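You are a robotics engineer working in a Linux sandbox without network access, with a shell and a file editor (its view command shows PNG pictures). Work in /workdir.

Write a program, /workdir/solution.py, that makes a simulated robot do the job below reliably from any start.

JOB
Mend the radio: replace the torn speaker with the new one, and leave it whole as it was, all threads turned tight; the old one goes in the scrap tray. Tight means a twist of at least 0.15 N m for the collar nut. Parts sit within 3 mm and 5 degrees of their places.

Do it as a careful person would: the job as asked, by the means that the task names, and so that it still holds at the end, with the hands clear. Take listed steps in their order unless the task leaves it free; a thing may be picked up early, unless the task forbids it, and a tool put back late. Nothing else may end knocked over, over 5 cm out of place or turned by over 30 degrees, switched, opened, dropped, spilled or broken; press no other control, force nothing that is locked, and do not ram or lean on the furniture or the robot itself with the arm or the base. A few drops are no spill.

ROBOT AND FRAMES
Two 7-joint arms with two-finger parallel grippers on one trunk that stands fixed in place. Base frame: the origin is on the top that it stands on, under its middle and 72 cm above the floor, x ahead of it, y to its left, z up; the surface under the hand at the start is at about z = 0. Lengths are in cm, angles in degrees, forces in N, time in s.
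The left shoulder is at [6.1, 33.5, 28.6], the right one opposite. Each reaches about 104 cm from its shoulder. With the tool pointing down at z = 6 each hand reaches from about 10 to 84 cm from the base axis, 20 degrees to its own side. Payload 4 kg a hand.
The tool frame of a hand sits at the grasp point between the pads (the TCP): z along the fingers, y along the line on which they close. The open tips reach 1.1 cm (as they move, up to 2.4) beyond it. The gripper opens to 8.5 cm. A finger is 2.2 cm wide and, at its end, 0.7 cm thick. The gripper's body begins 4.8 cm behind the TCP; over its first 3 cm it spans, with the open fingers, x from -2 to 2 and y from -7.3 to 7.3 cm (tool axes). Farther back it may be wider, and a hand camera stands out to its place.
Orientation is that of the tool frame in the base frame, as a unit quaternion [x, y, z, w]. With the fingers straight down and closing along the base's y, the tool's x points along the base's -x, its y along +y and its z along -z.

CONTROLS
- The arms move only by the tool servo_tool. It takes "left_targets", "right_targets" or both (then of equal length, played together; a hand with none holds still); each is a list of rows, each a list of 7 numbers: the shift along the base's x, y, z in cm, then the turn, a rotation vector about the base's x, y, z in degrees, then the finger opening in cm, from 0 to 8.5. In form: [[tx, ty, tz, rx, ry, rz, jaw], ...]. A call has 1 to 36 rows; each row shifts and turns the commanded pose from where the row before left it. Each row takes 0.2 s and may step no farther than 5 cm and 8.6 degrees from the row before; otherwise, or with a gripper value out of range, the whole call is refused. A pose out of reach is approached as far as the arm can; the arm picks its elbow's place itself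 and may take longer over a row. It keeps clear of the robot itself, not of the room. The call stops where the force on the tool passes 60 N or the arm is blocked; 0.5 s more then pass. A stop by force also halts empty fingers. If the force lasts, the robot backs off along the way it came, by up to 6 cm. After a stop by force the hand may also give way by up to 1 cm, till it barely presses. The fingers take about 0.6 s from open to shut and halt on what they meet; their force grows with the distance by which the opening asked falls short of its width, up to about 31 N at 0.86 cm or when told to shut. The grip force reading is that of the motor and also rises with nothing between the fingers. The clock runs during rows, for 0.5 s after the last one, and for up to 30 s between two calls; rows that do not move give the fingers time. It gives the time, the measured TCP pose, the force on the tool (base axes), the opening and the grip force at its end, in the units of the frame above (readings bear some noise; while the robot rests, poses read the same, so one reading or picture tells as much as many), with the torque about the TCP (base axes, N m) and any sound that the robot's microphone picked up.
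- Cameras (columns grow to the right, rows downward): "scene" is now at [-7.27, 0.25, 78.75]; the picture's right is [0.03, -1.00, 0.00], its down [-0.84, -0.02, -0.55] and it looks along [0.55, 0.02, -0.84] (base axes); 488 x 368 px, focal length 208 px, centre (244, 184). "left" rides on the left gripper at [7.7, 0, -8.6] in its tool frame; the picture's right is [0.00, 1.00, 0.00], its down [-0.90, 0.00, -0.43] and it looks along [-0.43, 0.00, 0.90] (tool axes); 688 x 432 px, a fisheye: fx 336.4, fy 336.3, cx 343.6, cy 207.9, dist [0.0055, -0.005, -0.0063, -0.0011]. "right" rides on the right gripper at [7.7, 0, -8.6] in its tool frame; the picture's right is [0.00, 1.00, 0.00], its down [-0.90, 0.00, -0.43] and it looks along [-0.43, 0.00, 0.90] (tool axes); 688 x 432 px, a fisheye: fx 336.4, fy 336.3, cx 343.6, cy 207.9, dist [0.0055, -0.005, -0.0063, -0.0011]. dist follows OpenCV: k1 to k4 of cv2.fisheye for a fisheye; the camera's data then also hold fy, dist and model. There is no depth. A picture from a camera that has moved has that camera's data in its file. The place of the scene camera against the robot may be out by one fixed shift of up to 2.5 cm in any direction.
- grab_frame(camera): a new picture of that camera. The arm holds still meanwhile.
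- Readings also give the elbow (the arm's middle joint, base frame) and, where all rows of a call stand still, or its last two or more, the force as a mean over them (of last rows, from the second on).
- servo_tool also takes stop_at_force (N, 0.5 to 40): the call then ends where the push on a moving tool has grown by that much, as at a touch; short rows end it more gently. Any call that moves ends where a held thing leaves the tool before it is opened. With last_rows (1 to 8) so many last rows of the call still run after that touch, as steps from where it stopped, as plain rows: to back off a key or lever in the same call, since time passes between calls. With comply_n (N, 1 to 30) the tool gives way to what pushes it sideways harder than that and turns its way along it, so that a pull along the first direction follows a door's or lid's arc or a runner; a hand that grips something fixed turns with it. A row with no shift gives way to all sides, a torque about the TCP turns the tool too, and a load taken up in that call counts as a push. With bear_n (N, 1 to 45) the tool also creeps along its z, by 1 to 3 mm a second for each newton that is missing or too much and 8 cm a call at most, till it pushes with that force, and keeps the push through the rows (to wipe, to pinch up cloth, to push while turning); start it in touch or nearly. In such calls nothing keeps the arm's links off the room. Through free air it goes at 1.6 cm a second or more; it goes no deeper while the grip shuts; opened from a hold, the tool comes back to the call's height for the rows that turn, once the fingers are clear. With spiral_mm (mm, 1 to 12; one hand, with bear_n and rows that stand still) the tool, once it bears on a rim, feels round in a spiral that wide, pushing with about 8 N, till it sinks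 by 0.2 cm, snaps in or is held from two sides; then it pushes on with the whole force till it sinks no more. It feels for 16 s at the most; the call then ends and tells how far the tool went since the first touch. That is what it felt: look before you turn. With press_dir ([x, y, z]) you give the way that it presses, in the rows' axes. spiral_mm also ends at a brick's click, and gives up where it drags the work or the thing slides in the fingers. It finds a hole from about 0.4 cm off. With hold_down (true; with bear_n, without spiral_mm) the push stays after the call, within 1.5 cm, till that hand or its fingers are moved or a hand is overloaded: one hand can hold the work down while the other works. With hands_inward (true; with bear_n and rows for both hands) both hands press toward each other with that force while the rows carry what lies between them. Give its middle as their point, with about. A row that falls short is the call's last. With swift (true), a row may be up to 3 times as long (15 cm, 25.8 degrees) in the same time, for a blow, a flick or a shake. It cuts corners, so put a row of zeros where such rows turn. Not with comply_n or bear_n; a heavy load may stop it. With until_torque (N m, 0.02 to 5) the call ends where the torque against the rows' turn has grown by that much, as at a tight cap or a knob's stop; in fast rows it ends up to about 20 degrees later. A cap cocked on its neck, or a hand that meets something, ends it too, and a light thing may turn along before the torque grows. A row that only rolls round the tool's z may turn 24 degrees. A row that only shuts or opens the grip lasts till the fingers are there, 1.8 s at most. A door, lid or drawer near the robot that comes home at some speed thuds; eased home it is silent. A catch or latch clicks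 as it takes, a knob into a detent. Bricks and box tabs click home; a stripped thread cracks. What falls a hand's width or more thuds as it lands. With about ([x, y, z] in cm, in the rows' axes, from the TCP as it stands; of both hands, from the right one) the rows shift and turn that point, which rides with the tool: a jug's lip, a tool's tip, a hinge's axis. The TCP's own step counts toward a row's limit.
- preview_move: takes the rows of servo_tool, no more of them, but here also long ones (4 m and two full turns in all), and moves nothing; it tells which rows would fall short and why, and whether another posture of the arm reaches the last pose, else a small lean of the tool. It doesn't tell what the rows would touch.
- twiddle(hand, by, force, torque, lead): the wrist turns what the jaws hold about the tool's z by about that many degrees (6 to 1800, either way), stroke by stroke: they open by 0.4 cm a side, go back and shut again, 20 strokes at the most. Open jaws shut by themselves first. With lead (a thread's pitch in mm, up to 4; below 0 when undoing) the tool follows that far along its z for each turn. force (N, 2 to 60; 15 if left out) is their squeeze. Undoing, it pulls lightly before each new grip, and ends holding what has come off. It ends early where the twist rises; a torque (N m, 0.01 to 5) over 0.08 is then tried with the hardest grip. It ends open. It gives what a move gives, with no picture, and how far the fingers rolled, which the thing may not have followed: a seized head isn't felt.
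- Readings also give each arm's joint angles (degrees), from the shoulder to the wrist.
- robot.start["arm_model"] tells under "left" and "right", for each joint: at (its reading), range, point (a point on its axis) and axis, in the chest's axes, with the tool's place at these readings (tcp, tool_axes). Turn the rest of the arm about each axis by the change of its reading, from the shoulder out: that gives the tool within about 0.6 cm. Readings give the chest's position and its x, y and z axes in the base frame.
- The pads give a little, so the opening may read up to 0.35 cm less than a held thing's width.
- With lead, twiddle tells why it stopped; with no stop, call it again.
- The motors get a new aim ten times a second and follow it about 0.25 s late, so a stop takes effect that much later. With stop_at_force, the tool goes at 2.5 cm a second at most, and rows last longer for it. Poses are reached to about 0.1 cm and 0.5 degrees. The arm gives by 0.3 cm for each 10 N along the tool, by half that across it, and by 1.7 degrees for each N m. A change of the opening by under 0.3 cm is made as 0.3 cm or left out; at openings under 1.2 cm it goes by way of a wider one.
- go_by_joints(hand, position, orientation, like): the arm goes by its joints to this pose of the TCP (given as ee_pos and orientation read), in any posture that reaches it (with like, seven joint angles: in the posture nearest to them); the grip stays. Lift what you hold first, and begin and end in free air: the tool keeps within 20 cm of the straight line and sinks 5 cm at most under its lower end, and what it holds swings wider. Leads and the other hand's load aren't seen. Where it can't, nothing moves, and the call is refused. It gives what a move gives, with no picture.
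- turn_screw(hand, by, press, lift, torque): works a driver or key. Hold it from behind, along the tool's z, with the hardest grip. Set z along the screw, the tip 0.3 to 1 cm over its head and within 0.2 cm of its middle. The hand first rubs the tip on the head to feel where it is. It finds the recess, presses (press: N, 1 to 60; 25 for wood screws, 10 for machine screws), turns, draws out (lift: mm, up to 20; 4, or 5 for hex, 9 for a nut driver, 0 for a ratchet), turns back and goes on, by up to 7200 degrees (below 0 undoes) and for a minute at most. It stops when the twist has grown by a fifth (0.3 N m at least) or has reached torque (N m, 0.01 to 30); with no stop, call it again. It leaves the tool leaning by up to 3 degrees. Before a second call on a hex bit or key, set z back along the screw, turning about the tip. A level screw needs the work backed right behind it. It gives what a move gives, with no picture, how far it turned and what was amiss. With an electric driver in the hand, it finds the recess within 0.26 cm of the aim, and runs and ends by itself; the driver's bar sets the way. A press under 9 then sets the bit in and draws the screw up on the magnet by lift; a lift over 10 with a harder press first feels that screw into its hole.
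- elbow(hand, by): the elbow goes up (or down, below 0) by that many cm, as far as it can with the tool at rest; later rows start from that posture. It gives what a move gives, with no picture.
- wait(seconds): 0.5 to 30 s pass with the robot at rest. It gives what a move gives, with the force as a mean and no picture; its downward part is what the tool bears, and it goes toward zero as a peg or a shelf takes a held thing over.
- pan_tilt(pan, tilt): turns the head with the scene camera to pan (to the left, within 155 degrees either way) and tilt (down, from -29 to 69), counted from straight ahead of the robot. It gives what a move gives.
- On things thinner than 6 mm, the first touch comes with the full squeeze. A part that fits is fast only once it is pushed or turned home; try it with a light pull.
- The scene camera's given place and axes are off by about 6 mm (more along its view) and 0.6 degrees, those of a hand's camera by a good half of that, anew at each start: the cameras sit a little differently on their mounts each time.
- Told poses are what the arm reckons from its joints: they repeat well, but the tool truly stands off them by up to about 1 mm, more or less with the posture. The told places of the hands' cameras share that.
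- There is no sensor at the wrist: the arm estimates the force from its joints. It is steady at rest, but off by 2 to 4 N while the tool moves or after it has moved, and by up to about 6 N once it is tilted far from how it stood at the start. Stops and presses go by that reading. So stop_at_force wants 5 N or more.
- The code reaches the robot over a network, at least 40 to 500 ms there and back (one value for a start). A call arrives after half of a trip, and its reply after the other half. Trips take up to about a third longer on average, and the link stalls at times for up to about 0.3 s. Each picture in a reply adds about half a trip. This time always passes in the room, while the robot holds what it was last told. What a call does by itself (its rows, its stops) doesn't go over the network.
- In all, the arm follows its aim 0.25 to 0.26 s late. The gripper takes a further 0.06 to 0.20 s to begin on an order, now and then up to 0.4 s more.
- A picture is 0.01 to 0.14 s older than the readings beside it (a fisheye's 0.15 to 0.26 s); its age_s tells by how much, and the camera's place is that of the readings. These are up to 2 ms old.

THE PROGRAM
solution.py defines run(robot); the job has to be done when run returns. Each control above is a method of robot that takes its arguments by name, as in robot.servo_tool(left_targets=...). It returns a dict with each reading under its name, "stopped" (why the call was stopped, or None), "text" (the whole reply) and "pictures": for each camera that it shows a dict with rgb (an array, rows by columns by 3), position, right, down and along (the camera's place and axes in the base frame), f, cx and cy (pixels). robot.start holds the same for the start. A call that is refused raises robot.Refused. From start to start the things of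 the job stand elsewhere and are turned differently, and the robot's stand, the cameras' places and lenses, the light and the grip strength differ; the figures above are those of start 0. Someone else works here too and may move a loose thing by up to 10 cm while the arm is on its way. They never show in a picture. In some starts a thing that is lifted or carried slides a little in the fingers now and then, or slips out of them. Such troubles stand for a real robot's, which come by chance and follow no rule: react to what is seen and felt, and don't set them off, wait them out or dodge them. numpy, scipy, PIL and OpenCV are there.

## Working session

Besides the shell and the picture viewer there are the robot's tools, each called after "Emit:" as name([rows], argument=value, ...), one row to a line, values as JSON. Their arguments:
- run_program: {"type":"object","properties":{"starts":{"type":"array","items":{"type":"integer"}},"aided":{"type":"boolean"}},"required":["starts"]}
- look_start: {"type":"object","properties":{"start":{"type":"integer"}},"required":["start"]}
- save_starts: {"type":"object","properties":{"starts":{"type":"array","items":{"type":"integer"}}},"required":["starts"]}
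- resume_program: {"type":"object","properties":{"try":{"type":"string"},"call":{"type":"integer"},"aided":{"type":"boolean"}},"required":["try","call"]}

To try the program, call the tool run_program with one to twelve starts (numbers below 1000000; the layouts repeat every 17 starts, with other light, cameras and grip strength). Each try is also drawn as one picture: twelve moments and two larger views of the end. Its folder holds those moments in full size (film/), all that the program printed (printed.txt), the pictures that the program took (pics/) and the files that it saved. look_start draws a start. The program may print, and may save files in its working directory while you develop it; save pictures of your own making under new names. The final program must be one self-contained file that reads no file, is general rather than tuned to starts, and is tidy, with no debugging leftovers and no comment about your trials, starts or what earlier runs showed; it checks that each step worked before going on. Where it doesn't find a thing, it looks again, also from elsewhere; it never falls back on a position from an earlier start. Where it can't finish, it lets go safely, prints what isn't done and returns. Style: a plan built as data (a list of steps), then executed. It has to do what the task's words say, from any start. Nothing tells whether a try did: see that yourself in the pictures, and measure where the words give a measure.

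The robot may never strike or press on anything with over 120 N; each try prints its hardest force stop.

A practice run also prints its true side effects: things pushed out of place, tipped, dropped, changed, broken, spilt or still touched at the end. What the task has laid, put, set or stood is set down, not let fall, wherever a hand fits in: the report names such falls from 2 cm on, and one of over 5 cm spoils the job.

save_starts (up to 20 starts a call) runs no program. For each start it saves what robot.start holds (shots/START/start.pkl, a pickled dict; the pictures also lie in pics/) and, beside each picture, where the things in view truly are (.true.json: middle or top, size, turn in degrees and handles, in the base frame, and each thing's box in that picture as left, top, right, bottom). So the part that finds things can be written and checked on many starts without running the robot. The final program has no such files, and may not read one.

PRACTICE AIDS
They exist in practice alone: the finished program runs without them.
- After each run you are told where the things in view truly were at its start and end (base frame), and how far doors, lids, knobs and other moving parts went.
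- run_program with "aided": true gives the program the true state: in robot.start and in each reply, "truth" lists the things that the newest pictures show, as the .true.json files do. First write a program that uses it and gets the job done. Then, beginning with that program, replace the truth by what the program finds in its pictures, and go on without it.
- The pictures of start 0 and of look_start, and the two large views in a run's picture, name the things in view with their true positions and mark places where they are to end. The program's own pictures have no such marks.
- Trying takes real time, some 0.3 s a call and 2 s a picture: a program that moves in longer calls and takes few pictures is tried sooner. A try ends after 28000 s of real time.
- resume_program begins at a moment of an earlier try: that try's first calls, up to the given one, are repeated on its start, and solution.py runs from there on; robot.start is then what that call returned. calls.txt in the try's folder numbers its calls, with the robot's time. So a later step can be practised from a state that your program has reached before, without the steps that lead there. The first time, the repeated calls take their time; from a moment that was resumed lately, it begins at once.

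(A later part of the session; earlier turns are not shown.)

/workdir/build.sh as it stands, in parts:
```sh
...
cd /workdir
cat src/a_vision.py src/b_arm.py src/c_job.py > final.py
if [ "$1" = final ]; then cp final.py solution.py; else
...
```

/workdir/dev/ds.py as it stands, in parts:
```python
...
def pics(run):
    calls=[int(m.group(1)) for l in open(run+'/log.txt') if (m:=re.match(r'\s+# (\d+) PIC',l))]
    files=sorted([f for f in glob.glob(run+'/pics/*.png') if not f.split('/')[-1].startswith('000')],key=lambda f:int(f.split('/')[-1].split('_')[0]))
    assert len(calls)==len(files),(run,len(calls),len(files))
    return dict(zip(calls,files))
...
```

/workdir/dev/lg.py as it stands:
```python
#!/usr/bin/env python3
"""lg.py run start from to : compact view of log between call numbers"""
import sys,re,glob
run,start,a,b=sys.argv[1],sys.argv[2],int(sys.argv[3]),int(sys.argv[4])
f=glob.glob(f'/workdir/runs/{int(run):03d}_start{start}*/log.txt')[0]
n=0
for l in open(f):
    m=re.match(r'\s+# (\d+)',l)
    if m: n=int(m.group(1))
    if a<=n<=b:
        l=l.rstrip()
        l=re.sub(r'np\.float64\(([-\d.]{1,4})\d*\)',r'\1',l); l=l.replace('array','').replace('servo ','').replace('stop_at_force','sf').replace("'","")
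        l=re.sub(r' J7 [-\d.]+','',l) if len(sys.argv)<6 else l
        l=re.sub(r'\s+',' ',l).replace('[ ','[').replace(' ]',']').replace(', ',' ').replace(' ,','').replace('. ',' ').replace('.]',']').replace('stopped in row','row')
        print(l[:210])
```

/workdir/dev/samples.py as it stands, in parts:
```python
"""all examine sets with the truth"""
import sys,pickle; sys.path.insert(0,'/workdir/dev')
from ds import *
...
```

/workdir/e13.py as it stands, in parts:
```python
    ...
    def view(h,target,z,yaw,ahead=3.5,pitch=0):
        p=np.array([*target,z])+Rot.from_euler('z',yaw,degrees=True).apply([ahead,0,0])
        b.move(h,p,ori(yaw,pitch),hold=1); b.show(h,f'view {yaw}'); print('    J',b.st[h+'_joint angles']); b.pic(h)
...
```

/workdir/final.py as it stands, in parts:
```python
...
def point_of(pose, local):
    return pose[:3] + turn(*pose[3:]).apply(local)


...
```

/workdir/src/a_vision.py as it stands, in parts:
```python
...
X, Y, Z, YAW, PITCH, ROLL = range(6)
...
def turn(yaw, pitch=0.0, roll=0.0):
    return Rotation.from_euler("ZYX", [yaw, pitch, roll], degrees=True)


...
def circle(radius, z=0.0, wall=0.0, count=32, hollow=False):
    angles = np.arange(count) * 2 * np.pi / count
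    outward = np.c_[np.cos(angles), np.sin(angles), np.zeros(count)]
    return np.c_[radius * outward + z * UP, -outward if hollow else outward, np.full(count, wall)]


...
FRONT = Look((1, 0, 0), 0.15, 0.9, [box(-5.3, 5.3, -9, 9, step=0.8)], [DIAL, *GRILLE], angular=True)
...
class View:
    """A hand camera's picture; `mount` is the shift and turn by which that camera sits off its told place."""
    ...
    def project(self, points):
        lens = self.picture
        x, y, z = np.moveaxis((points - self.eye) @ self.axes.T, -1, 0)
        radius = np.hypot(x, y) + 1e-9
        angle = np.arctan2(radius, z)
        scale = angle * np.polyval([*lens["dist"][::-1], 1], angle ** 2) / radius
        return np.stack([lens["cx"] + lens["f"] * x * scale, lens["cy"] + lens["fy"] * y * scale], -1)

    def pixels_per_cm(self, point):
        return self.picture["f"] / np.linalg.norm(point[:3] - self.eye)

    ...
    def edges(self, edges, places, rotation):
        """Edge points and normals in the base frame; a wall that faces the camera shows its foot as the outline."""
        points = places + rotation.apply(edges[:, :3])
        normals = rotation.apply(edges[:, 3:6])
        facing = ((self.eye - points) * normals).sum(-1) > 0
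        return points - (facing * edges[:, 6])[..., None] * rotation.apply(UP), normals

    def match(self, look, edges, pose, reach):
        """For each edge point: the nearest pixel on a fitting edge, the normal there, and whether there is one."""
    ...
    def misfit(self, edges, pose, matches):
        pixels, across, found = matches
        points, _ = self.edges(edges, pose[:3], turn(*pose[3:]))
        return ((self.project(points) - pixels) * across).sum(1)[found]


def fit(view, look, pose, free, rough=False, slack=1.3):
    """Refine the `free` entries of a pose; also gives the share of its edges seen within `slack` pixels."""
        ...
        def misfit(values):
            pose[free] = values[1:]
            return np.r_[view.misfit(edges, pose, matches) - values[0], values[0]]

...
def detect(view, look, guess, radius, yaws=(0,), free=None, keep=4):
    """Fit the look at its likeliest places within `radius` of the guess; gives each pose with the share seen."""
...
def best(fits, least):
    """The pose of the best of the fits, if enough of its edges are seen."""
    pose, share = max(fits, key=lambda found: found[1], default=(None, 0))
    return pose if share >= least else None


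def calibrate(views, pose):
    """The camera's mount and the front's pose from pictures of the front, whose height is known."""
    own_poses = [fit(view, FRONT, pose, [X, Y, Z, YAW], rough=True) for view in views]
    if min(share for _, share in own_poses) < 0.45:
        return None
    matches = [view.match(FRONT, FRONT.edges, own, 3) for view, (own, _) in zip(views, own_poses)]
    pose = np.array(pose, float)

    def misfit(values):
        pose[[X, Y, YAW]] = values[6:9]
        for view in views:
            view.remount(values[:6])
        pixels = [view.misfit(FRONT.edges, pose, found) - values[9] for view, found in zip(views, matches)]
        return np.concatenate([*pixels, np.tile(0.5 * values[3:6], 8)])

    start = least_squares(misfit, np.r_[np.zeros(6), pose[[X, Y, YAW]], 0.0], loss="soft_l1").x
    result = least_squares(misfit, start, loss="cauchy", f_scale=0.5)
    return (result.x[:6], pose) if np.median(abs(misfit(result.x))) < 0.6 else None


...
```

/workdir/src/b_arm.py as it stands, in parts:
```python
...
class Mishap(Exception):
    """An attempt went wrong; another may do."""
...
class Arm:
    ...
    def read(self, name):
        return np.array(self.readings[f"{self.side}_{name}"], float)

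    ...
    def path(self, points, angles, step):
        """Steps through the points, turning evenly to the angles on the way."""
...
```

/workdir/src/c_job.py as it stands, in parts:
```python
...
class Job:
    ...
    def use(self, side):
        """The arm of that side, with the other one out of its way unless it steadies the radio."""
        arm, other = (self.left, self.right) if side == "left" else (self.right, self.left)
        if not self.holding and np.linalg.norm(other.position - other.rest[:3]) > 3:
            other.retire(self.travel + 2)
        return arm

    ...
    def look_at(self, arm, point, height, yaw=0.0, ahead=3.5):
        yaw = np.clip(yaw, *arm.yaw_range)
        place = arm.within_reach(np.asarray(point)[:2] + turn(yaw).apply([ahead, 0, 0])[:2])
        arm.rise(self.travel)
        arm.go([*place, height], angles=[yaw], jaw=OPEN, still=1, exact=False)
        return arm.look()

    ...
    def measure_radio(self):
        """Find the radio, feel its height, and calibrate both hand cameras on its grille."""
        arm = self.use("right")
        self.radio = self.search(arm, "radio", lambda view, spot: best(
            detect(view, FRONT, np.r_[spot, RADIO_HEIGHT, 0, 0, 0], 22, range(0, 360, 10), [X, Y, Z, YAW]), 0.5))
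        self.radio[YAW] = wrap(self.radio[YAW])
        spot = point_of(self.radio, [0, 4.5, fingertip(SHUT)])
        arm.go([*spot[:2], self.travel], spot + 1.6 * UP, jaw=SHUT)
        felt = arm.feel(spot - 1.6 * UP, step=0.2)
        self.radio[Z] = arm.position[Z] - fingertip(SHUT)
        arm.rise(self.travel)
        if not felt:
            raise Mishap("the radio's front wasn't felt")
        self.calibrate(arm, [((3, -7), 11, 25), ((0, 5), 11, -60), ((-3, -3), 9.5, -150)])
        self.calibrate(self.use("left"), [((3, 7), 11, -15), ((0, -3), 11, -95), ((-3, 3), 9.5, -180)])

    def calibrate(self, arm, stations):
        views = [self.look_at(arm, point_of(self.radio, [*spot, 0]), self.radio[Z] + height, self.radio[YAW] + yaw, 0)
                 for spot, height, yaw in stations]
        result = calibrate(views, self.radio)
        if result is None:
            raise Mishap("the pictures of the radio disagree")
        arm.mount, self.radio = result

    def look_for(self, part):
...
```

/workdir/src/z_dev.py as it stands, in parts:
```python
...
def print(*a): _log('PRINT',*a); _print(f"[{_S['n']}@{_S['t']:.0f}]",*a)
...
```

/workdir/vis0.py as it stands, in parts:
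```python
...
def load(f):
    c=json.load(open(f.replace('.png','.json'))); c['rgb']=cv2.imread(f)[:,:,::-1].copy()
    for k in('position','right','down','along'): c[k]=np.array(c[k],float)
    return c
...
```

```bash
cd /workdir && cat > dev/t9.py <<'E'
import sys; sys.path.insert(0,'/workdir/dev')
from ds import *
from a_vision import *
np.set_printoptions(precision=2,suppress=True,linewidth=200)
run='runs/027_start39'; P=pics(run)
pose=np.array([41.3,17.2,6.17,-0.45,0,0]); T=[]
for cs in ((12,14,16),(24,26,28)):
    for c in cs:
        v=View(load(P[c]),np.zeros(6))
        own,sh=fit(v,FRONT,pose,[X,Y,Z,YAW],rough=True)
        print(c,own,sh)
        im=np.ascontiguousarray(v.picture['rgb'][:,:,::-1]).copy()
        for p,col in ((pose,(0,0,255)),(own,(0,255,0))):
            pts,_=v.edges(FRONT.edges,p[:3],turn(*p[3:]))
            for q in v.project(pts): cv2.circle(im,tuple(int(round(x)) for x in q),1,col,-1)
        T.append(im[:330])
cv2.imwrite('m1.png',np.vstack([np.hstack(T[:2]),np.hstack([T[2],T[5]])]))
E
python3 dev/t9.py
```

```text
12 [41.33 16.95  6.15 -0.42  0.    0.  ] 0.7571428571428571
14 [41.85 17.57  6.16 -0.5   0.    0.  ] 0.7285714285714285
16 [42.18 17.13  9.84 -0.07  0.    0.  ] 0.1
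24 [41.33 16.96  6.18 -0.42  0.    0.  ] 0.8571428571428571
26 [41.84 17.58  6.16 -0.49  0.    0.  ] 0.7142857142857143
28 [42.35 17.49  8.94 -1.72  0.    0.  ] 0.125
```

View /workdir/m1.png

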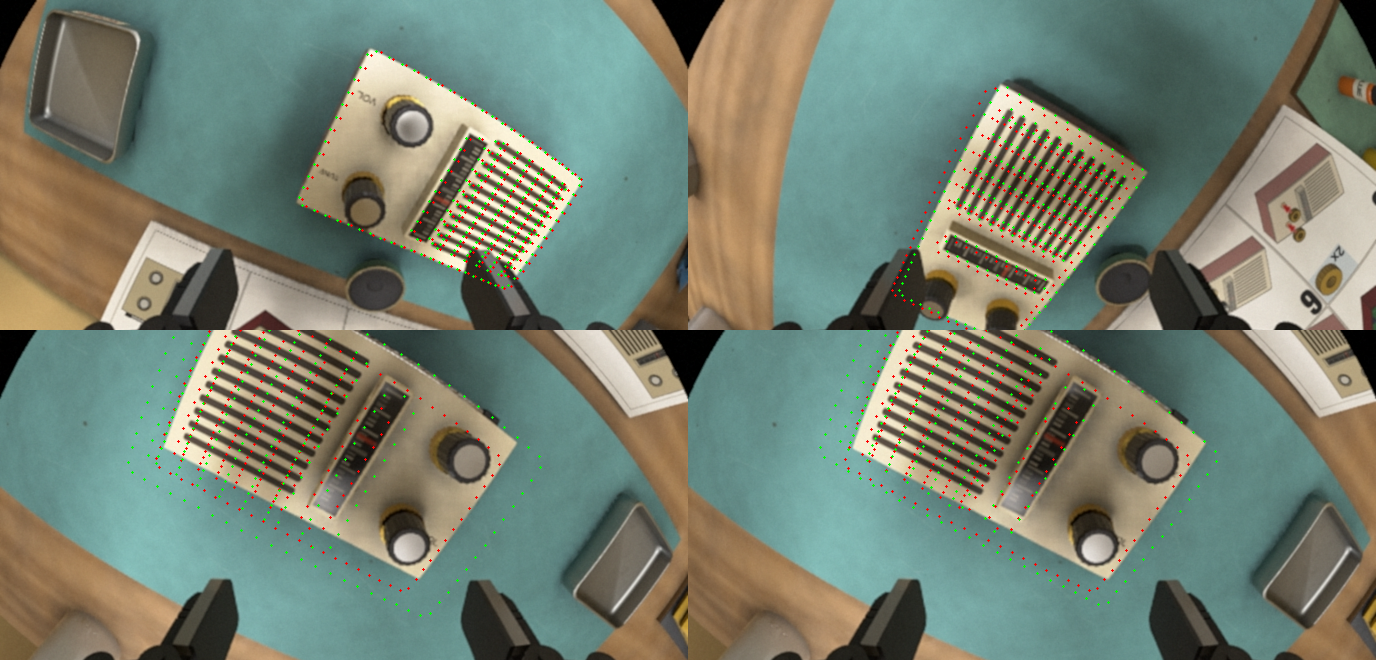

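```bash
cd /workdir && python3 - <<'E'
import re
p='src/a_vision.py'; s=open(p).read()
old=s[s.index('def calibrate(views, pose):'):s.index('    pose = np.array(pose, float)\n\n    def misfit(values):\n        pose[[X, Y, YAW]] = values[6:9]')]
new='''def calibrate(views, pose):
    """The camera's mount and the front's pose from pictures of the front, whose height is known."""
    own_poses = [best([fit(view, FRONT, found, [X, Y, Z, YAW]) for found, _ in detect(view, FRONT, pose, 2.7, (-3, 3))]
                      + [fit(view, FRONT, pose, [X, Y, Z, YAW], rough=True)], 0.45) for view in views]
    if any(own is None for own in own_poses):
        return None
    matches = [view.match(FRONT, FRONT.edges, own, 3) for view, own in zip(views, own_poses)]
'''
open(p,'w').write(s.replace(old,new))
E
cat > dev/t10.py <<'E'
import sys; sys.path.insert(0,'/workdir/dev')
from ds import *
from a_vision import *
import a_vision, time
np.set_printoptions(precision=2,suppress=True,linewidth=200)
rng=np.random.default_rng(0)
PERT=float(sys.argv[1])
for run in sorted(glob.glob('runs/02[1-7]_start*')):
    try: P=pics(run)
    except Exception as e: continue
    L=open(run+'/log.txt').read().split('\n'); last=[]; k=0
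    for l in L:
        m=re.match(r'\s+# (\d+) PIC',l)
        if m: last.append(int(m.group(1)))
        if '= calibrate' in l:
            k+=1
            if k>2: break
            mount=np.r_[rng.normal(0,0.25,3),rng.normal(0,0.3,3)]*PERT
            views=[View(load(P[c]),mount) for c in last[-3:]]
            pose=np.array([42,17,6.18,0,0,0.])+np.r_[rng.normal(0,0.5,2),0,rng.normal(0,0.6),0,0]
            shares=[]
            _b=a_vision.best
            def b(f,least): shares.append(max(x[1] for x in f)); return _b(f,least)
            a_vision.best=b; t=time.time()
            r=calibrate(views,pose); a_vision.best=_b
            print(run[5:],k,np.array(shares),None if r is None else (r[0],r[1][:4]),'%.1fs'%(time.time()-t))
E
OMP_NUM_THREADS=1 python3 dev/t10.py 1 | sed 's/array//g'
```

```text
023_start20 1 [0.9  0.76 0.7 ] (([-0.06, -0.18, -0.02, -0.15,  0.37,  0.08]), ([42.04, 17.07,  6.18,  0.04])) 0.5s
023_start20 2 [0.89 0.53 0.9 ] (([-0.21,  0.07, -0.71,  0.41, -0.36, -0.43]), ([41.99, 17.06,  6.18, -0.36])) 0.3s
023_start21 1 [0.84 0.67 0.66] (([ 0.07,  0.19,  0.63, -0.05,  0.21, -0.34]), ([41.9 , 17.04,  6.18, -0.09])) 0.3s
023_start21 2 [0.86 0.63 0.9 ] (([ 0.1 , -0.17, -0.44,  0.  , -0.72,  0.23]), ([42.04, 17.03,  6.18,  0.15])) 0.3s
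023_start22 1 [0.91 0.74 0.77] (([ 0.22, -0.28,  0.17, -0.27, -0.2 ,  0.38]), ([41.99, 16.94,  6.18, -0.02])) 0.3s
023_start22 2 [0.84 0.66 0.93] (([-0.22, -0.16, -0.42, -0.21,  0.25, -0.43]), ([41.94, 16.92,  6.18, -0.41])) 0.4s
024_start20 1 [0.8  0.81 0.63] (([-0.09, -0.19, -0.02, -0.11,  0.2 ,  0.24]), ([42.04, 17.05,  6.18,  0.24])) 0.3s
024_start20 2 [0.83 0.7  0.84] (([-0.17,  0.07, -0.75,  0.35, -0.39,  0.  ]), ([42.03, 17.06,  6.18,  0.06])) 0.3s
024_start21 1 [0.83 0.73 0.7 ] (([ 0.09,  0.16,  0.63,  0.02,  0.2 , -0.14]), ([41.9 , 17.05,  6.18,  0.1 ])) 0.3s
024_start21 2 [0.84 0.63 0.9 ] (([ 0.13, -0.18, -0.43,  0.02, -0.6 ,  0.02]), ([42.02, 17.02,  6.18, -0.11])) 0.3s
024_start22 1 [0.89 0.79 0.79] (([ 0.22, -0.3 ,  0.12, -0.2 , -0.19,  0.51]), ([41.96, 16.94,  6.18,  0.1 ])) 0.5s
024_start22 2 [0.89 0.7  0.91] (([-0.27, -0.14, -0.42, -0.29,  0.02, -0.13]), ([41.98, 16.93,  6.18, -0.06])) 0.4s
024_start23 1 [0.9  0.74 0.87] (([ 0.09, -0.27, -0.16, -0.13,  0.07,  0.11]), ([41.91, 16.91,  6.18,  0.04])) 0.3s
024_start23 2 [0.8  0.54 0.84] (([ 0.13,  0.34, -0.06, -0.42, -0.02, -0.33]), ([41.87, 16.96,  6.18, -0.1 ])) 0.3s
025_start21 1 [0.8  0.7  0.67] (([ 0.08,  0.2 ,  0.6 , -0.06,  0.13, -0.29]), ([41.93, 17.02,  6.18, -0.01])) 0.3s
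025_start21 2 [0.83 0.66 0.9 ] (([ 0.13, -0.18, -0.41,  0.02, -0.46, -0.36]), ([41.99, 17.02,  6.18, -0.53])) 0.3s
025_start23 1 [0.91 0.74 0.89] (([ 0.02, -0.3 , -0.17, -0.12, -0.16,  0.27]), ([41.87, 16.94,  6.18,  0.29])) 0.3s
025_start23 2 [0.81 0.51 0.77] (([ 0.1 ,  0.33, -0.06, -0.32, -0.19, -0.34]), ([41.9 , 16.93,  6.18,  0.02])) 0.5s
025_start24 1 [0.89 0.81 0.83] (([ 0.02,  0.04, -0.42, -0.18, -0.19, -0.02]), ([42.03, 16.95,  6.18, -0.03])) 0.3s
025_start24 2 [0.89 0.59 0.84] (([-0.12, -0.37, -0.29,  0.1 , -0.18, -0.01]), ([42.06, 16.84,  6.18, -0.21])) 0.3s
025_start25 1 [0.81 0.74 0.76] (([ 0.02, -0.21, -0.07,  0.19, -0.  , -0.23]), ([42.  , 16.99,  6.18, -0.34])) 0.3s
025_start25 2 [0.9  0.53 0.9 ] (([-0.03,  0.45,  0.09,  0.41, -0.66,  0.16]), ([41.86, 17.07,  6.18,  0.24])) 0.4s
026_start24 1 [0.93 0.81 0.8 ] (([ 0.05, -0.04, -0.4 , -0.06, -0.13, -0.24]), ([42.04, 16.99,  6.18, -0.24])) 0.3s
026_start24 2 [0.87 0.6  0.93] (([-0.11, -0.35, -0.3 ,  0.05, -0.12,  0.2 ]), ([42.06, 16.85,  6.18, -0.  ])) 0.3s
026_start25 1 [0.9  0.7  0.77] (([-0.03, -0.22, -0.06,  0.28, -0.11, -0.05]), ([41.96, 17.  ,  6.18, -0.1 ])) 0.3s
026_start25 2 [0.86 0.54 0.9 ] (([ 0.07,  0.48,  0.1 ,  0.37, -0.29, -0.08]), ([41.84, 17.08,  6.18, -0.1 ])) 0.3s
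026_start26 1 [0.9  0.74 0.74] (([-0.18, -0.05, -0.65,  0.02, -0.09, -0.35]), ([42.11, 16.99,  6.18, -0.24])) 0.3s
026_start26 2 [0.71 0.56 0.8 ] (([ 0.26, -0.45,  0.27, -0.04, -0.23,  0.02]), ([41.98, 17.03,  6.18, -0.21])) 0.4s
026_start27 1 [0.83 0.73 0.69] (([ 0.01,  0.04,  0.58,  0.01, -0.39,  0.16]), ([42.02, 17.12,  6.18, -0.02])) 0.4s
026_start27 2 [0.84 0.66 0.84] (([-0.22, -0.23, -0.2 ,  0.35,  0.08, -0.23]), ([41.97, 17.04,  6.18, -0.17])) 0.3s
026_start28 1 [0.84 0.81 0.7 ] (([ 0.04,  0.25,  0.23,  0.15,  0.26, -0.05]), ([41.99, 17.13,  6.18,  0.14])) 0.6s
026_start28 2 [0.77 0.54 0.89] (([ 0.11, -0.25, -0.12,  0.42,  0.07,  0.13]), ([41.96, 17.11,  6.18, -0.2 ])) 0.4s
026_start29 1 [0.83 0.74 0.69] (([ 0.01, -0.28,  0.38,  0.29,  0.19,  0.1 ]), ([41.93, 17.09,  6.18, -0.15])) 0.4s
026_start29 2 [0.8  0.67 0.86] (([-0.34, -0.08, -0.22, -0.05, -0.37, -0.15]), ([41.96, 17.05,  6.18, -0.05])) 0.6s
027_start30 1 [0.84 0.77 0.67] (([ 0.05,  0.17,  0.41,  0.23, -0.19, -0.54]), ([42.04, 16.96,  6.18, -0.28])) 0.4s
027_start30 2 [0.86 0.64 0.81] (([-0.22,  0.11,  0.85,  0.12,  0.23, -0.07]), ([42.07, 16.99,  6.18,  0.13])) 0.4s
027_start31 1 [0.89 0.77 0.76] (([-0.12,  0.34, -0.65, -0.03,  0.09,  0.18]), ([42.01, 17.07,  6.18, -0.02])) 0.5s
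027_start31 2 [0.89 0.57 0.87] (([ 0.19, -0.09, -0.53,  0.39, -0.43,  0.33]), ([42.  , 17.09,  6.18, -0.05])) 0.3s
027_start37 1 [0.83 0.79 0.67] (([-0.07, -0.01,  0.62, -0.45, -0.46,  0.18]), ([42.01, 17.01,  6.18, -0.12])) 0.3s
027_start37 2 [0.87 0.67 0.96] (([-0.25,  0.06, -0.43,  0.2 , -0.06, -0.53]), ([41.99, 17.04,  6.18, -0.2 ])) 0.3s
027_start39 1 [0.79 0.76 0.66] (([-0.27,  0.5 ,  0.23,  0.12, -0.05,  0.16]), ([41.95, 16.95,  6.18, -0.22])) 0.3s
027_start39 2 [0.87 0.7  0.63] (([-0.25,  0.46,  0.24,  0.21, -0.01,  0.32]), ([41.94, 16.95,  6.18, -0.09])) 0.3s
027_start41 1 [0.89 0.8  0.61] (([ 0.04, -0.16,  0.89, -0.35,  0.11,  0.15]), ([42.1 , 17.  ,  6.18, -0.14])) 0.3s
027_start41 2 [0.83 0.54 0.94] (([ 0.09, -0.02, -0.49, -0.16, -0.22,  0.08]), ([42.11, 17.03,  6.18,  0.13])) 0.3s
027_start42 1 [0.89 0.73 0.7 ] (([-0.01,  0.02,  0.22,  0.34,  0.04, -0.19]), ([41.87, 16.94,  6.18, -0.21])) 0.4s
027_start42 2 [0.78 0.64 0.77] (([ 0.01,  0.24,  0.11,  0.13, -0.48, -0.03]), ([41.9 , 16.97,  6.18, -0.06])) 0.4s
027_start44 1 [0.79 0.73 0.69] (([ 0.14,  0.18,  0.19,  0.01, -0.1 , -0.31]), ([41.96, 16.9 ,  6.18, -0.2 ])) 0.4s
027_start44 2 [0.8  0.64 0.84] (([-0.26,  0.25,  0.25,  0.03,  0.11, -0.08]), ([41.94, 16.8 ,  6.18, -0.32])) 0.4s
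027_start46 1 [0.9  0.76 0.73] (([-0.05, -0.2 , -0.05, -0.02,  0.17, -0.04]), ([42.08, 16.91,  6.18, -0.29])) 0.3s
027_start46 2 [0.84 0.53 0.86] (([ 0.12, -0.44,  0.25,  0.07, -0.3 , -0.13]), ([42.06, 16.9 ,  6.18,  0.02])) 0.3s
```

```bash
cd /workdir && cat > dev/t11.py <<'E'
import sys; sys.path.insert(0,'/workdir/dev')
from ds import *
from a_vision import *
pic=load(pics('runs/027_start39')[12])
DOWN = Rotation.from_quat([0, 1, 0, 0])
def view(spot,h,yaw):
    R=(turn(yaw)*DOWN); p=dict(pic)
    p['position']=np.r_[spot,h]+R.apply([7.7,0,-8.6]); p['right']=R.apply([0,1,0]); p['down']=R.apply([-.9,0,-.43]); p['along']=R.apply([-.43,0,.9])
    return View(p,np.zeros(6))
for st in [((3, -7), 11, 25), ((0, 5), 11, -60), ((-3, -3), 9.5, -150),((-1, -1), 10, -150),((0, 0), 10, -150),((3, 7), 11, -15), ((0, -3), 11, -95),((0, 0), 11, -95),((0, 1), 11, -95), ((-3, 3), 9.5, -180)]:
    v=view(*st); px=v.project(FRONT.outline[:,:3]); u,w=px.T
    print(st,'u',u.min().round(),u.max().round(),'v',w.min().round(),w.max().round(),'top out',(w<8).mean().round(2),'finger',((w>258)&(abs(u-344)>100)).mean().round(2))
E
python3 dev/t11.py; python3 dev/ev.py 27 42 255 440 | cut -c1-200 | head -150
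```

```text
((3, -7), 11, 25) u 303.0 582.0 v 50.0 286.0 top out 0.0 finger 0.17
((0, 5), 11, -60) u 202.0 444.0 v 89.0 343.0 top out 0.0 finger 0.14
((-3, -3), 9.5, -150) u 155.0 500.0 v -29.0 261.0 top out 0.14 finger 0.0
((-1, -1), 10, -150) u 176.0 500.0 v 17.0 288.0 top out 0.0 finger 0.0
((0, 0), 10, -150) u 184.0 502.0 v 40.0 302.0 top out 0.0 finger 0.01
((3, 7), 11, -15) u 100.0 381.0 v 45.0 260.0 top out 0.0 finger 0.03
((0, -3), 11, -95) u 234.0 427.0 v -18.0 267.0 top out 0.23 finger 0.0
((0, 0), 11, -95) u 239.0 427.0 v 31.0 298.0 top out 0.0 finger 0.0
((0, 1), 11, -95) u 241.0 427.0 v 48.0 308.0 top out 0.0 finger 0.0
((-3, 3), 9.5, -180) u 232.0 547.0 v 47.0 228.0 top out 0.0 finger 0.0

265 !! put on new speaker: the new speaker slipped out T(44.3 23.3 4.1 88) ex269[44.2 23.2 4.1 88 s0.61] PICK_UP279
286 !! put on new speaker: the fingers ran into something at the new speaker T(44.2 23.3 4.0 87) ex289[44.1 23.3 4.1 87 s0.60] PICK_UP299
306 !! put on new speaker: the fingers ran into something at the new speaker T(44.2 23.3 4.0 87) T(46.5 -13.2 3.1 0) ex309[44.2 23.3 4.0 87 s0.62] PICK_UP319
326 !! put on new speaker: the fingers missed the new speaker T(44.3 23.3 4.1 90) ex330[44.3 23.3 4.1 90 s0.64] PICK_UP340
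348 !! put on new speaker: the fingers missed the new speaker T(44.2 23.3 4.0 87) ex352[42.5 20.8 2.2 131 s0.37] ex362[41.6 13.5 1.3 119 s0.39] ex372[42.5 20.8 2.3 131 s0.35] ex384[42.5 20.8 2.4 134 s
433 !! put on new speaker: the fingers ran into something at the new speaker T(44.2 23.3 4.0 87) ex436
```

```bash
cd /workdir && python3 - <<'E'
p='src/c_job.py'; s=open(p).read()
s=s.replace('''        self.calibrate(arm, [((3, -7), 11, 25), ((0, 5), 11, -60), ((-3, -3), 9.5, -150)])
        self.calibrate(self.use("left"), [((3, 7), 11, -15), ((0, -3), 11, -95), ((-3, 3), 9.5, -180)])

    def calibrate(self, arm, stations):
        views = [self.look_at(arm, point_of(self.radio, [*spot, 0]), self.radio[Z] + height, self.radio[YAW] + yaw, 0)
                 for spot, height, yaw in stations]
        result = calibrate(views, self.radio)
        if result is None:
            raise Mishap("the pictures of the radio disagree")
        arm.mount, self.radio = result
''','''        self.calibrate(arm, [((3, -7, 11), 25), ((0, 3, 11), -60), ((-1, -1, 10), -150)])
        self.calibrate(self.use("left"), [((3, 7, 11), -15), ((0, 0, 11), -95), ((-3, 3, 9.5), -180)])

    def calibrate(self, arm, stations):
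        for higher in (0, 2, 4):
            spots = [(point_of(self.radio, spot), self.radio[YAW] + yaw) for spot, yaw in stations]
            result = calibrate([self.look_at(arm, spot, spot[Z] + higher, yaw, 0) for spot, yaw in spots], self.radio)
            if result:
                arm.mount, self.radio = result
                return
        raise Mishap("the pictures of the radio disagree")
''')
open(p,'w').write(s)
E
python3 dev/lg.py 27 42 258 352 | grep -v PIC | cut -c1-170
```

```text
 # 258 553 l 1 [-3.3 0.47 0.02 -6.08] -> [41.79 30.87 13.7] [-15.9 0.2 -0] F [1.0 1.4 0.1] Tz -0.21 gap 6.24 0.1
 # 259 557 l 12 [-0.06 0.08 -5.72 0] {sf: 12} -> [41.64 31.05 7.93] [-15.7 0.3 -0] F [0.8 0.5 0.4] Tz 0.05 gap 6.24 0.1
 # 260 558 l 2 [0.09 -0.1 -0.45 -0.09] -> [41.77 30.95 7.45] [-15.7 -0.2 0.3] F [0.7 0.3 -0.2] Tz 0.0 gap 6.24 0.0
 # 261 560 l 5 [-0.04 -0 -2.37 0] {sf: 9} -> [41.68 30.89 5.07] [-15.7 -0.1 0.2] F [0.4 1.3 0.5] Tz 0.0 gap 6.24 0.0
 # 262 561 l 1 [0.05 0.06 0.01 -0.09] -> [41.76 31.0 5.11] [-16.3 -0.4 -0.3] F [0.4 1.4 0.3] Tz -0.25 gap 6.24 0.1
 # 263 563 l 1 [0 0 0 0] -> [41.76 31.01 5.12] [-16.3 -0 -0.3] F [0.1 0.5 0.9] Tz -0.24 gap 4.93 31.0
 # 264 564 l 3 [0 0 2.36 0] -> [41.74 30.97 7.54] [-16.3 -0.1 -0.5] F [-0.2 -0.6 -1.7] Tz -0.09 gap 4.93 30.8
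 # 265 567 l 9 [0.21 -10.13 3.04 0.49] -> [41.95 20.86 10.52] [-15.7 0.1 0.2] F [1.3 0.5 -0.5] Tz -0.06 gap 3.04 2.9 STOP row 9 (left hand): the held thing left the tool;
PRINT put on new speaker: the new speaker slipped out
 # 266 569 l 1 [0 0 0 0] -> [41.94 20.86 10.51] [-15.7 0.1 0.1] F [1.3 0.5 -0.4] Tz -0.06 gap 6.24 0.1
> recover new speaker
> steady_radio
> locate new speaker
 # 267 570 l 2 [0 0 3.17 0] -> [41.96 20.89 13.71] [-15.7 0.1 -0] F [0.8 -0.4 0.1] Tz -0.2 gap 6.24 0.1
 # 268 572 l 5 [-0.01 -0.03 12.29 5.74] -> [41.94 20.9 25.98] [-10.3 -0.1 0.2] F [1.6 0.6 0.4] Tz -0.25 gap 8.51 0.1
 TRUE new speaker (44.3 23.3 4.1) 83.0 88
 = detect NEW_SPEAKER [(([39.04 13.56 4.08 -0.83 0  0]) 0.29) (([43.08 23.69 4.08 -0.83 0  0]) 0.22)]
 = patches [([44.75 22.46 3.03]) ([38.75 20.86 3.03]) ([31.55 16.86 3.43])]
> examine new speaker
 # 270 575 l 5 [7.81 1.56 -12.3 0.33] -> [49.75 22.46 13.56] [-9.8 0.2 -0] F [0.2 0.7 -0.2] Tz -0.04 gap 8.51 0.0
 # 272 577 l 5 [1 -14 0.12 -0.24] -> [50.77 8.41 13.82] [-9.8 0.1 -0] F [-0.2 -0.3 -1.0] Tz -0.06 gap 8.51 0.1
 # 274 580 l 4 [-8.02 5.05 -0.14 -0.24] -> [42.71 13.48 13.6] [-10.1 -0.2 0] F [1.5 1.7 -1.2] Tz -0.25 gap 8.51 0.0
 # 276 582 l 6 [0.04 17.98 0.08 0.1] -> [42.72 31.46 13.71] [-10.1 -0.1 0] F [1.4 0.3 -1.1] Tz -0.07 gap 8.51 0.1
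 # 278 584 l 4 [8.03 5 -0.03 0.1] -> [50.82 36.5 13.67] [-10.1 0 0] F [0.4 0.7 -1.0] Tz -0.07 gap 8.51 0.0
 = fit_body (([44.19 23.23 4.06]) ([0.94 -0.34 0.04]) 0.61)
> pick_up new speaker
> grasp new speaker
 # 280 592 l 13 [-6.65 -13.26 0.01 -99.62] -> [44.21 23.17 13.71] [-110 0.2 -0.1] F [1.0 0.7 -1.1] Tz -0.13 gap 3.68 0.0
 # 281 595 l 9 [-0.04 0.07 -4.32 0] {sf: 12} -> [44.22 23.32 9.39] [-109.7 0.1 -0.1] F [1.2 0.0 -0.3] Tz 0.04 gap 3.68 0.1
 # 282 596 l 2 [-0.05 -0.08 -0.5 -0.02] -> [44.14 23.17 8.83] [-109.7 0.1 -0.1] F [0.7 0.0 0.2] Tz 0.05 gap 3.68 0.0
 # 283 597 l 2 [0.03 0.07 0.06 -0.02] -> [44.14 23.29 8.97] [-109.7 0.1 -0.1] F [1.2 0.8 0.0] Tz -0.08 gap 3.68 0.0
 # 284 599 l 2 [0.03 -0.05 -0.08 -0.02] -> [44.26 23.19 8.85] [-109.7 0.1 -0.1] F [1.1 0.2 0.6] Tz -0.12 gap 3.68 0.0
 # 285 600 l 5 [-0.09 0.05 -2.36 0] {sf: 9} -> [44.23 23.24 7.48] [-109.7 -0.4 0.3] F [0.9 1.0 1.5] Tz -0.18 gap 3.65 0.1 STOP row 5 (left hand): the force on the tool ch
 # 286 602 l 2 [-0.06 -0 -0.99 0] {sf: 9} -> [44.21 23.22 7.48] [-109.7 -0.4 0.3] F [0.8 1.2 1.2] Tz -0.07 gap 3.68 0.0 STOP row 2 (left hand): the force on the tool chan
PRINT put on new speaker: the fingers ran into something at the new speaker
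> recover new speaker
> steady_radio
> locate new speaker
 # 287 604 l 4 [0 0 6.2 0] -> [44.13 23.27 13.68] [-109.5 0.1 0.3] F [1.5 0.8 -1.2] Tz -0.23 gap 3.68 0.0
 # 288 607 l 14 [1.43 -0.53 12.32 99.54] -> [45.6 22.71 26.01] [-10 -0.2 0.1] F [0.5 -0.1 0.0] Tz -0.24 gap 8.51 0.0
 TRUE new speaker (44.2 23.3 4.0) 86.0 87
 = detect NEW_SPEAKER [(([39.02 13.5  4.08 -0.83 0  0]) 0.33) (([44.91 13.6  4.08 -0.83 0  0]) 0.29)]
 = patches [([44.36 23.14 3.03]) ([38.76 23.14 3.03]) ([39.56 16.74 3.03])]
> examine new speaker
 # 290 610 l 5 [3.76 0.43 -12.33 -0.02] -> [49.28 23.18 13.66] [-10.2 0.1 -0.2] F [0.5 -0.2 -1.8] Tz -0.11 gap 8.51 0.1
 # 292 612 l 5 [1.08 -14.04 0.02 0.21] -> [50.4 9.12 13.69] [-10 0.1 0.1] F [-0.1 0.5 -1.5] Tz -0.17 gap 8.51 0.1
 # 294 615 l 4 [-8.04 5.02 -0.01 -0.02] -> [42.33 14.14 13.69] [-9.9 0 0] F [-0.2 -0.8 -1.9] Tz -0.17 gap 8.51 0.1
 # 296 617 l 6 [0.03 18 -0.01 -0.13] -> [42.38 32.16 13.66] [-10 0 0] F [0.8 0.1 -0.3] Tz -0.2 gap 8.51 0.1
 # 298 620 l 4 [7.98 4.98 0.02 -0.02] -> [50.39 37.16 13.67] [-10 0.1 -0] F [1.6 0.7 0.7] Tz -0.29 gap 8.51 0.2
 = fit_body (([44.13 23.3  4.06]) ([0.93 -0.35 0.05]) 0.60)
> pick_up new speaker
> grasp new speaker
 # 300 628 l 13 [-6.26 -13.86 0.01 -100.65] -> [44.19 23.18 13.69] [-110.9 0 0] F [-0.1 0.6 -0.4] Tz -0.18 gap 3.78 0.1
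 # 301 631 l 11 [-0.06 0.12 -5.3 0] {sf: 12} -> [44.05 23.36 8.42] [-110.8 -0.1 -0.1] F [0.4 -0.1 -0.3] Tz 0.09 gap 3.78 0.0
 # 302 632 l 2 [0.08 -0.06 -0.53 0.14] -> [44.1 23.23 7.86] [-110.8 -0.2 0] F [-0.5 -0.9 -0.8] Tz 0.06 gap 3.78 0.2
 # 303 633 l 2 [0.03 0.07 0.03 0.14] -> [44.18 23.37 7.87] [-110.4 -0.2 0] F [-1.0 -0.4 -1.0] Tz 0.01 gap 3.78 0.0
 # 304 635 l 2 [-0.05 -0.07 0.02 -0.27] -> [44.1 23.23 7.98] [-110.8 0.3 -0.2] F [-0.7 0.1 -1.1] Tz -0.15 gap 3.78 0.0
 # 305 636 l 5 [0.03 0.07 -2.49 0] {sf: 9} -> [44.17 23.24 7.47] [-110.8 0.4 -0.2] F [-0.7 0.2 -0.7] Tz -0.09 gap 3.78 0.1 STOP row 3 (left hand): the force on the tool c
 # 306 638 l 4 [-0.04 0.06 -1.98 0] {sf: 9} -> [44.16 23.23 7.45] [-110.7 0.4 0.3] F [-0.6 0.2 -1.8] Tz -0.06 gap 3.78 0.1 STOP row 2 (left hand): the force on the tool c
PRINT put on new speaker: the fingers ran into something at the new speaker
> recover new speaker
> steady_radio
> locate new speaker
 # 307 639 l 4 [0 0 6.23 0] -> [44.11 23.26 13.7] [-110.7 0.2 -0] F [0.7 1.4 -1.4] Tz -0.34 gap 3.78 0.0
 # 308 643 l 14 [1.38 -0.47 12.3 100.68] -> [45.59 22.76 26.03] [-10.1 0.2 -0.1] F [0.9 0.0 -0.3] Tz -0.16 gap 8.51 0.1
 TRUE new speaker (44.2 23.3 4.0) 88.0 87
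 TRUE torn speaker (46.5 -13.2 3.1) -91.0 0
 = detect NEW_SPEAKER [(([39.03 13.53 4.08 -0.83 0  0]) 0.31) (([42.48 21.1  4.08 -0.83 0  0]) 0.29)]
 = patches [([43.49 23.19 3.03]) ([39.49 16.79 3.03]) ([39.49 9.59 4.73])]
> examine new speaker
 # 310 646 l 5 [2.9 0.43 -12.35 0.1] -> [48.49 23.17 13.64] [-10.2 0 0.1] F [1.0 -0.1 0.2] Tz -0.15 gap 8.51 0.0
 # 312 648 l 5 [1 -13.98 0.04 0.21] -> [49.44 9.17 13.64] [-9.6 -0.1 0.4] F [1.0 0.6 -1.9] Tz -0.12 gap 8.51 0.2
 # 314 650 l 4 [-7.95 5.02 0.04 -0.36] -> [41.42 14.19 13.71] [-10.1 -0.1 -0.3] F [0.3 -0.2 -0.7] Tz -0.16 gap 8.51 0.0
 # 316 653 l 6 [0.07 18 -0.03 0.1] -> [41.52 32.24 13.7] [-10.2 0 0] F [0.6 0.1 0.9] Tz -0.06 gap 8.51 0.1
 # 318 655 l 4 [7.97 4.95 -0.02 0.21] -> [49.54 37.19 13.6] [-9.6 0.4 0.1] F [1.7 -0.1 -0.6] Tz -0.27 gap 8.51 0.0
 = fit_body (([44.21 23.28 3.99]) ([0.94 -0.34 0.06]) 0.61)
> pick_up new speaker
> grasp new speaker
 # 320 662 l 4 [-4.71 -14.14 0.08 -10.48] -> [44.72 23.01 13.73] [-20.4 -0.2 -0.1] F [0.2 0.3 -1.8] Tz -0.07 gap 3.87 0.0
 # 321 664 l 5 [0.11 0.04 -2.28 0] {sf: 12} -> [44.87 23.11 11.44] [-20.3 -0.3 -0.3] F [1.1 -0.1 0.5] Tz 0.03 gap 3.87 0.1
 # 322 665 l 2 [-0.04 -0.06 -0.49 0.16] -> [44.89 22.99 10.93] [-20.4 -0.1 0.1] F [1.4 0.7 0.5] Tz 0.06 gap 3.87 0.1
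 # 323 666 l 2 [-0.06 0.06 0.02 0.27] -> [44.79 23.08 10.97] [-19.9 -0.1 0.2] F [1.7 0.9 0.3] Tz 0.02 gap 3.87 0.0
 # 324 668 l 5 [0.04 -0.03 -2.42 0] {sf: 9} -> [44.87 23.05 8.56] [-19.8 -0.1 0.2] F [0.7 1.1 0.3] Tz -0.05 gap 3.87 0.0
 # 325 669 l 1 [-0.04 0 -0.01 -0.31] -> [44.86 23.06 8.57] [-20.3 0.5 0] F [0.9 1.4 0.5] Tz -0.08 gap 3.87 0.1
 # 326 671 l 1 [0 0 0 0] -> [44.99 23.1 8.94] [-20.3 0 0.1] F [2.0 2.0 7.2] Tz 0.0 gap 0.0 20.8
PRINT put on new speaker: the fingers missed the new speaker
 # 327 673 l 1 [0 0 0 0] -> [44.99 23.11 8.97] [-20.3 0 0.1] F [0.7 0.7 0.3] Tz -0.02 gap 3.87 0.0
> recover new speaker
> steady_radio
> locate new speaker
 # 328 674 l 3 [0 0 4.71 0] -> [44.81 23.05 13.28] [-20.3 0.2 -0.3] F [2.3 0.7 0.3] Tz -0.24 gap 3.87 0.1
 # 329 676 l 5 [0.76 -0.27 12.72 10.28] -> [45.61 22.74 26.04] [-9.9 0 0] F [0.4 0.2 0.0] Tz -0.18 gap 8.51 0.1
 TRUE new speaker (44.3 23.3 4.1) 71.0 90
 = detect NEW_SPEAKER [(([39.06 13.52 4.08 -0.83 0  0]) 0.35) (([42  8.99 4.08 -0.83 0  0]) 0.29)]
 = patches [([43.97 22.38 3.03]) ([38.77 22.38 3.03]) ([39.57 16.78 3.03])]
> examine new speaker
 # 331 679 l 5 [3.36 -0.36 -12.36 -0.13] -> [48.96 22.43 13.6] [-9.9 0.1 -0] F [1.0 0.2 -0.8] Tz 0.04 gap 8.51 0.0
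 # 333 681 l 5 [1.01 -14.05 0.08 -0.13] -> [49.9 8.32 13.72] [-9.9 0 0.1] F [0.0 0.8 -1.7] Tz -0.13 gap 8.51 0.2
 # 335 684 l 4 [-7.93 5.06 -0.04 -0.13] -> [41.93 13.42 13.66] [-10.4 -0.1 -0.2] F [1.1 1.2 0.5] Tz -0.04 gap 8.51 0.0
 # 337 686 l 6 [0.04 17.96 0.02 0.44] -> [42.04 31.42 13.73] [-10 0 0.1] F [-0.3 0.5 0.2] Tz -0.16 gap 8.51 0.0
 # 339 689 l 4 [7.93 4.96 -0.05 -0.02] -> [50.0 36.34 13.59] [-10 0.1 0.2] F [0.5 1.4 -0.4] Tz -0.25 gap 8.51 0.1
 = fit_body (([44.26 23.28 4.1]) ([0.94 -0.34 -0]) 0.64)
> pick_up new speaker
> grasp new speaker
 # 341 695 l 4 [-4.74 -13.42 0.09 -9.8] -> [45.27 22.91 13.68] [-19.5 -0.1 0.2] F [2.6 0.2 -2.6] Tz -0.09 gap 3.87 0.1
 # 342 697 l 5 [-0.01 0.01 -2.28 0] {sf: 12} -> [45.28 22.94 11.38] [-19.5 -0.1 0.1] F [0.8 0.5 -2.0] Tz -0.21 gap 3.87 0.0
 # 343 698 l 2 [-0.02 -0.02 -0.48 -0.33] -> [45.22 22.88 10.92] [-19.9 -0.1 0.1] F [1.0 0.9 -1.7] Tz -0.2 gap 3.87 0.0
 # 344 699 l 2 [0.04 0.04 -0.02 0.14] -> [45.29 22.98 10.91] [-19.9 0.1 -0.4] F [0.7 0.3 -1.1] Tz -0.29 gap 3.87 0.1
 # 345 700 l 2 [-0.03 -0.06 -0.01 0.14] -> [45.33 22.87 10.92] [-19.9 0.1 -0.4] F [0.4 0.7 -0.9] Tz -0.33 gap 3.87 0.1
 # 346 702 l 5 [-0.07 0.05 -2.42 0] {sf: 9} -> [45.19 22.95 8.46] [-19.9 0.2 -0.4] F [0.3 0.5 0.1] Tz -0.07 gap 3.87 0.1
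 # 347 704 l 1 [0.07 -0.03 0.04 0.14] -> [45.28 22.94 8.51] [-19.3 -0.2 0.3] F [0.9 0.5 -0.1] Tz -0.16 gap 3.87 0.1
 # 348 705 l 1 [0 0 0 0] -> [45.44 22.91 8.92] [-19.5 -0.4 0.3] F [1.8 0.1 6.7] Tz -0.22 gap 0.0 21.3
PRINT put on new speaker: the fingers missed the new speaker
 # 349 707 l 1 [0 0 0 0] -> [45.44 22.9 8.94] [-19.5 -0.4 0.3] F [1.4 0.1 -0.1] Tz -0.26 gap 3.87 0.0
> recover new speaker
> steady_radio
> locate new speaker
 # 350 709 l 3 [0 0 4.74 0] -> [45.25 22.92 13.27] [-19.5 -0.5 0.3] F [1.8 -0.7 -0.3] Tz -0.34 gap 3.87 0.1
 # 351 710 l 5 [0.37 -0.13 12.73 9.45] -> [45.6 22.83 26.02] [-10.3 0.4 -0.2] F [0.4 0.6 0.5] Tz -0.19 gap 8.51 0.0
 TRUE new speaker (44.2 23.3 4.0) 89.0 87
 = detect NEW_SPEAKER [(([42.01 8.9  4.08 -0.83 0  0]) 0.27) (([39.02 13.54 4.08 -0.83 0  0]) 0.27)]
 = patches [([44.02 23.19 3.03]) ([39.62 16.79 3.03]) ([38.82 23.19 3.03])]
> examine new speaker
```

```bash
cd /workdir && cat > dev/crop.py <<'E'
import sys; sys.path.insert(0,'/workdir/dev')
from ds import *
from a_vision import *
# crop.py run start x y z halfcm calls...
run=glob.glob(f'/workdir/runs/{int(sys.argv[1]):03d}_start{sys.argv[2]}*')[0]; P=pics(run)
c0=np.array(sys.argv[3:6],float); half=float(sys.argv[6]); T=[]; S=330
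for c in sys.argv[7:]:
    v=View(load(P[int(c)]),np.zeros(6)); q=v.project(c0); k=S/2/(half*v.pixels_per_cm(c0))
    im=cv2.warpAffine(np.ascontiguousarray(v.picture['rgb'][:,:,::-1]),np.array([[-k,0,S/2+k*q[0]],[0,-k,S/2+k*q[1]]]),(S,S),flags=cv2.INTER_CUBIC)
    cv2.putText(im,c,(2,14),0,0.5,(0,255,255),1); T.append(im)
n=min(4,len(T))
while len(T)%n: T.append(T[0]*0)
cv2.imwrite('/workdir/m1.png',np.vstack([np.hstack(T[i:i+n]) for i in range(0,len(T),n)]))
E
python3 dev/crop.py 27 42 43.5 22 4 6 271 273 275 277 279 336 358 446
```

```text
(no output)
```

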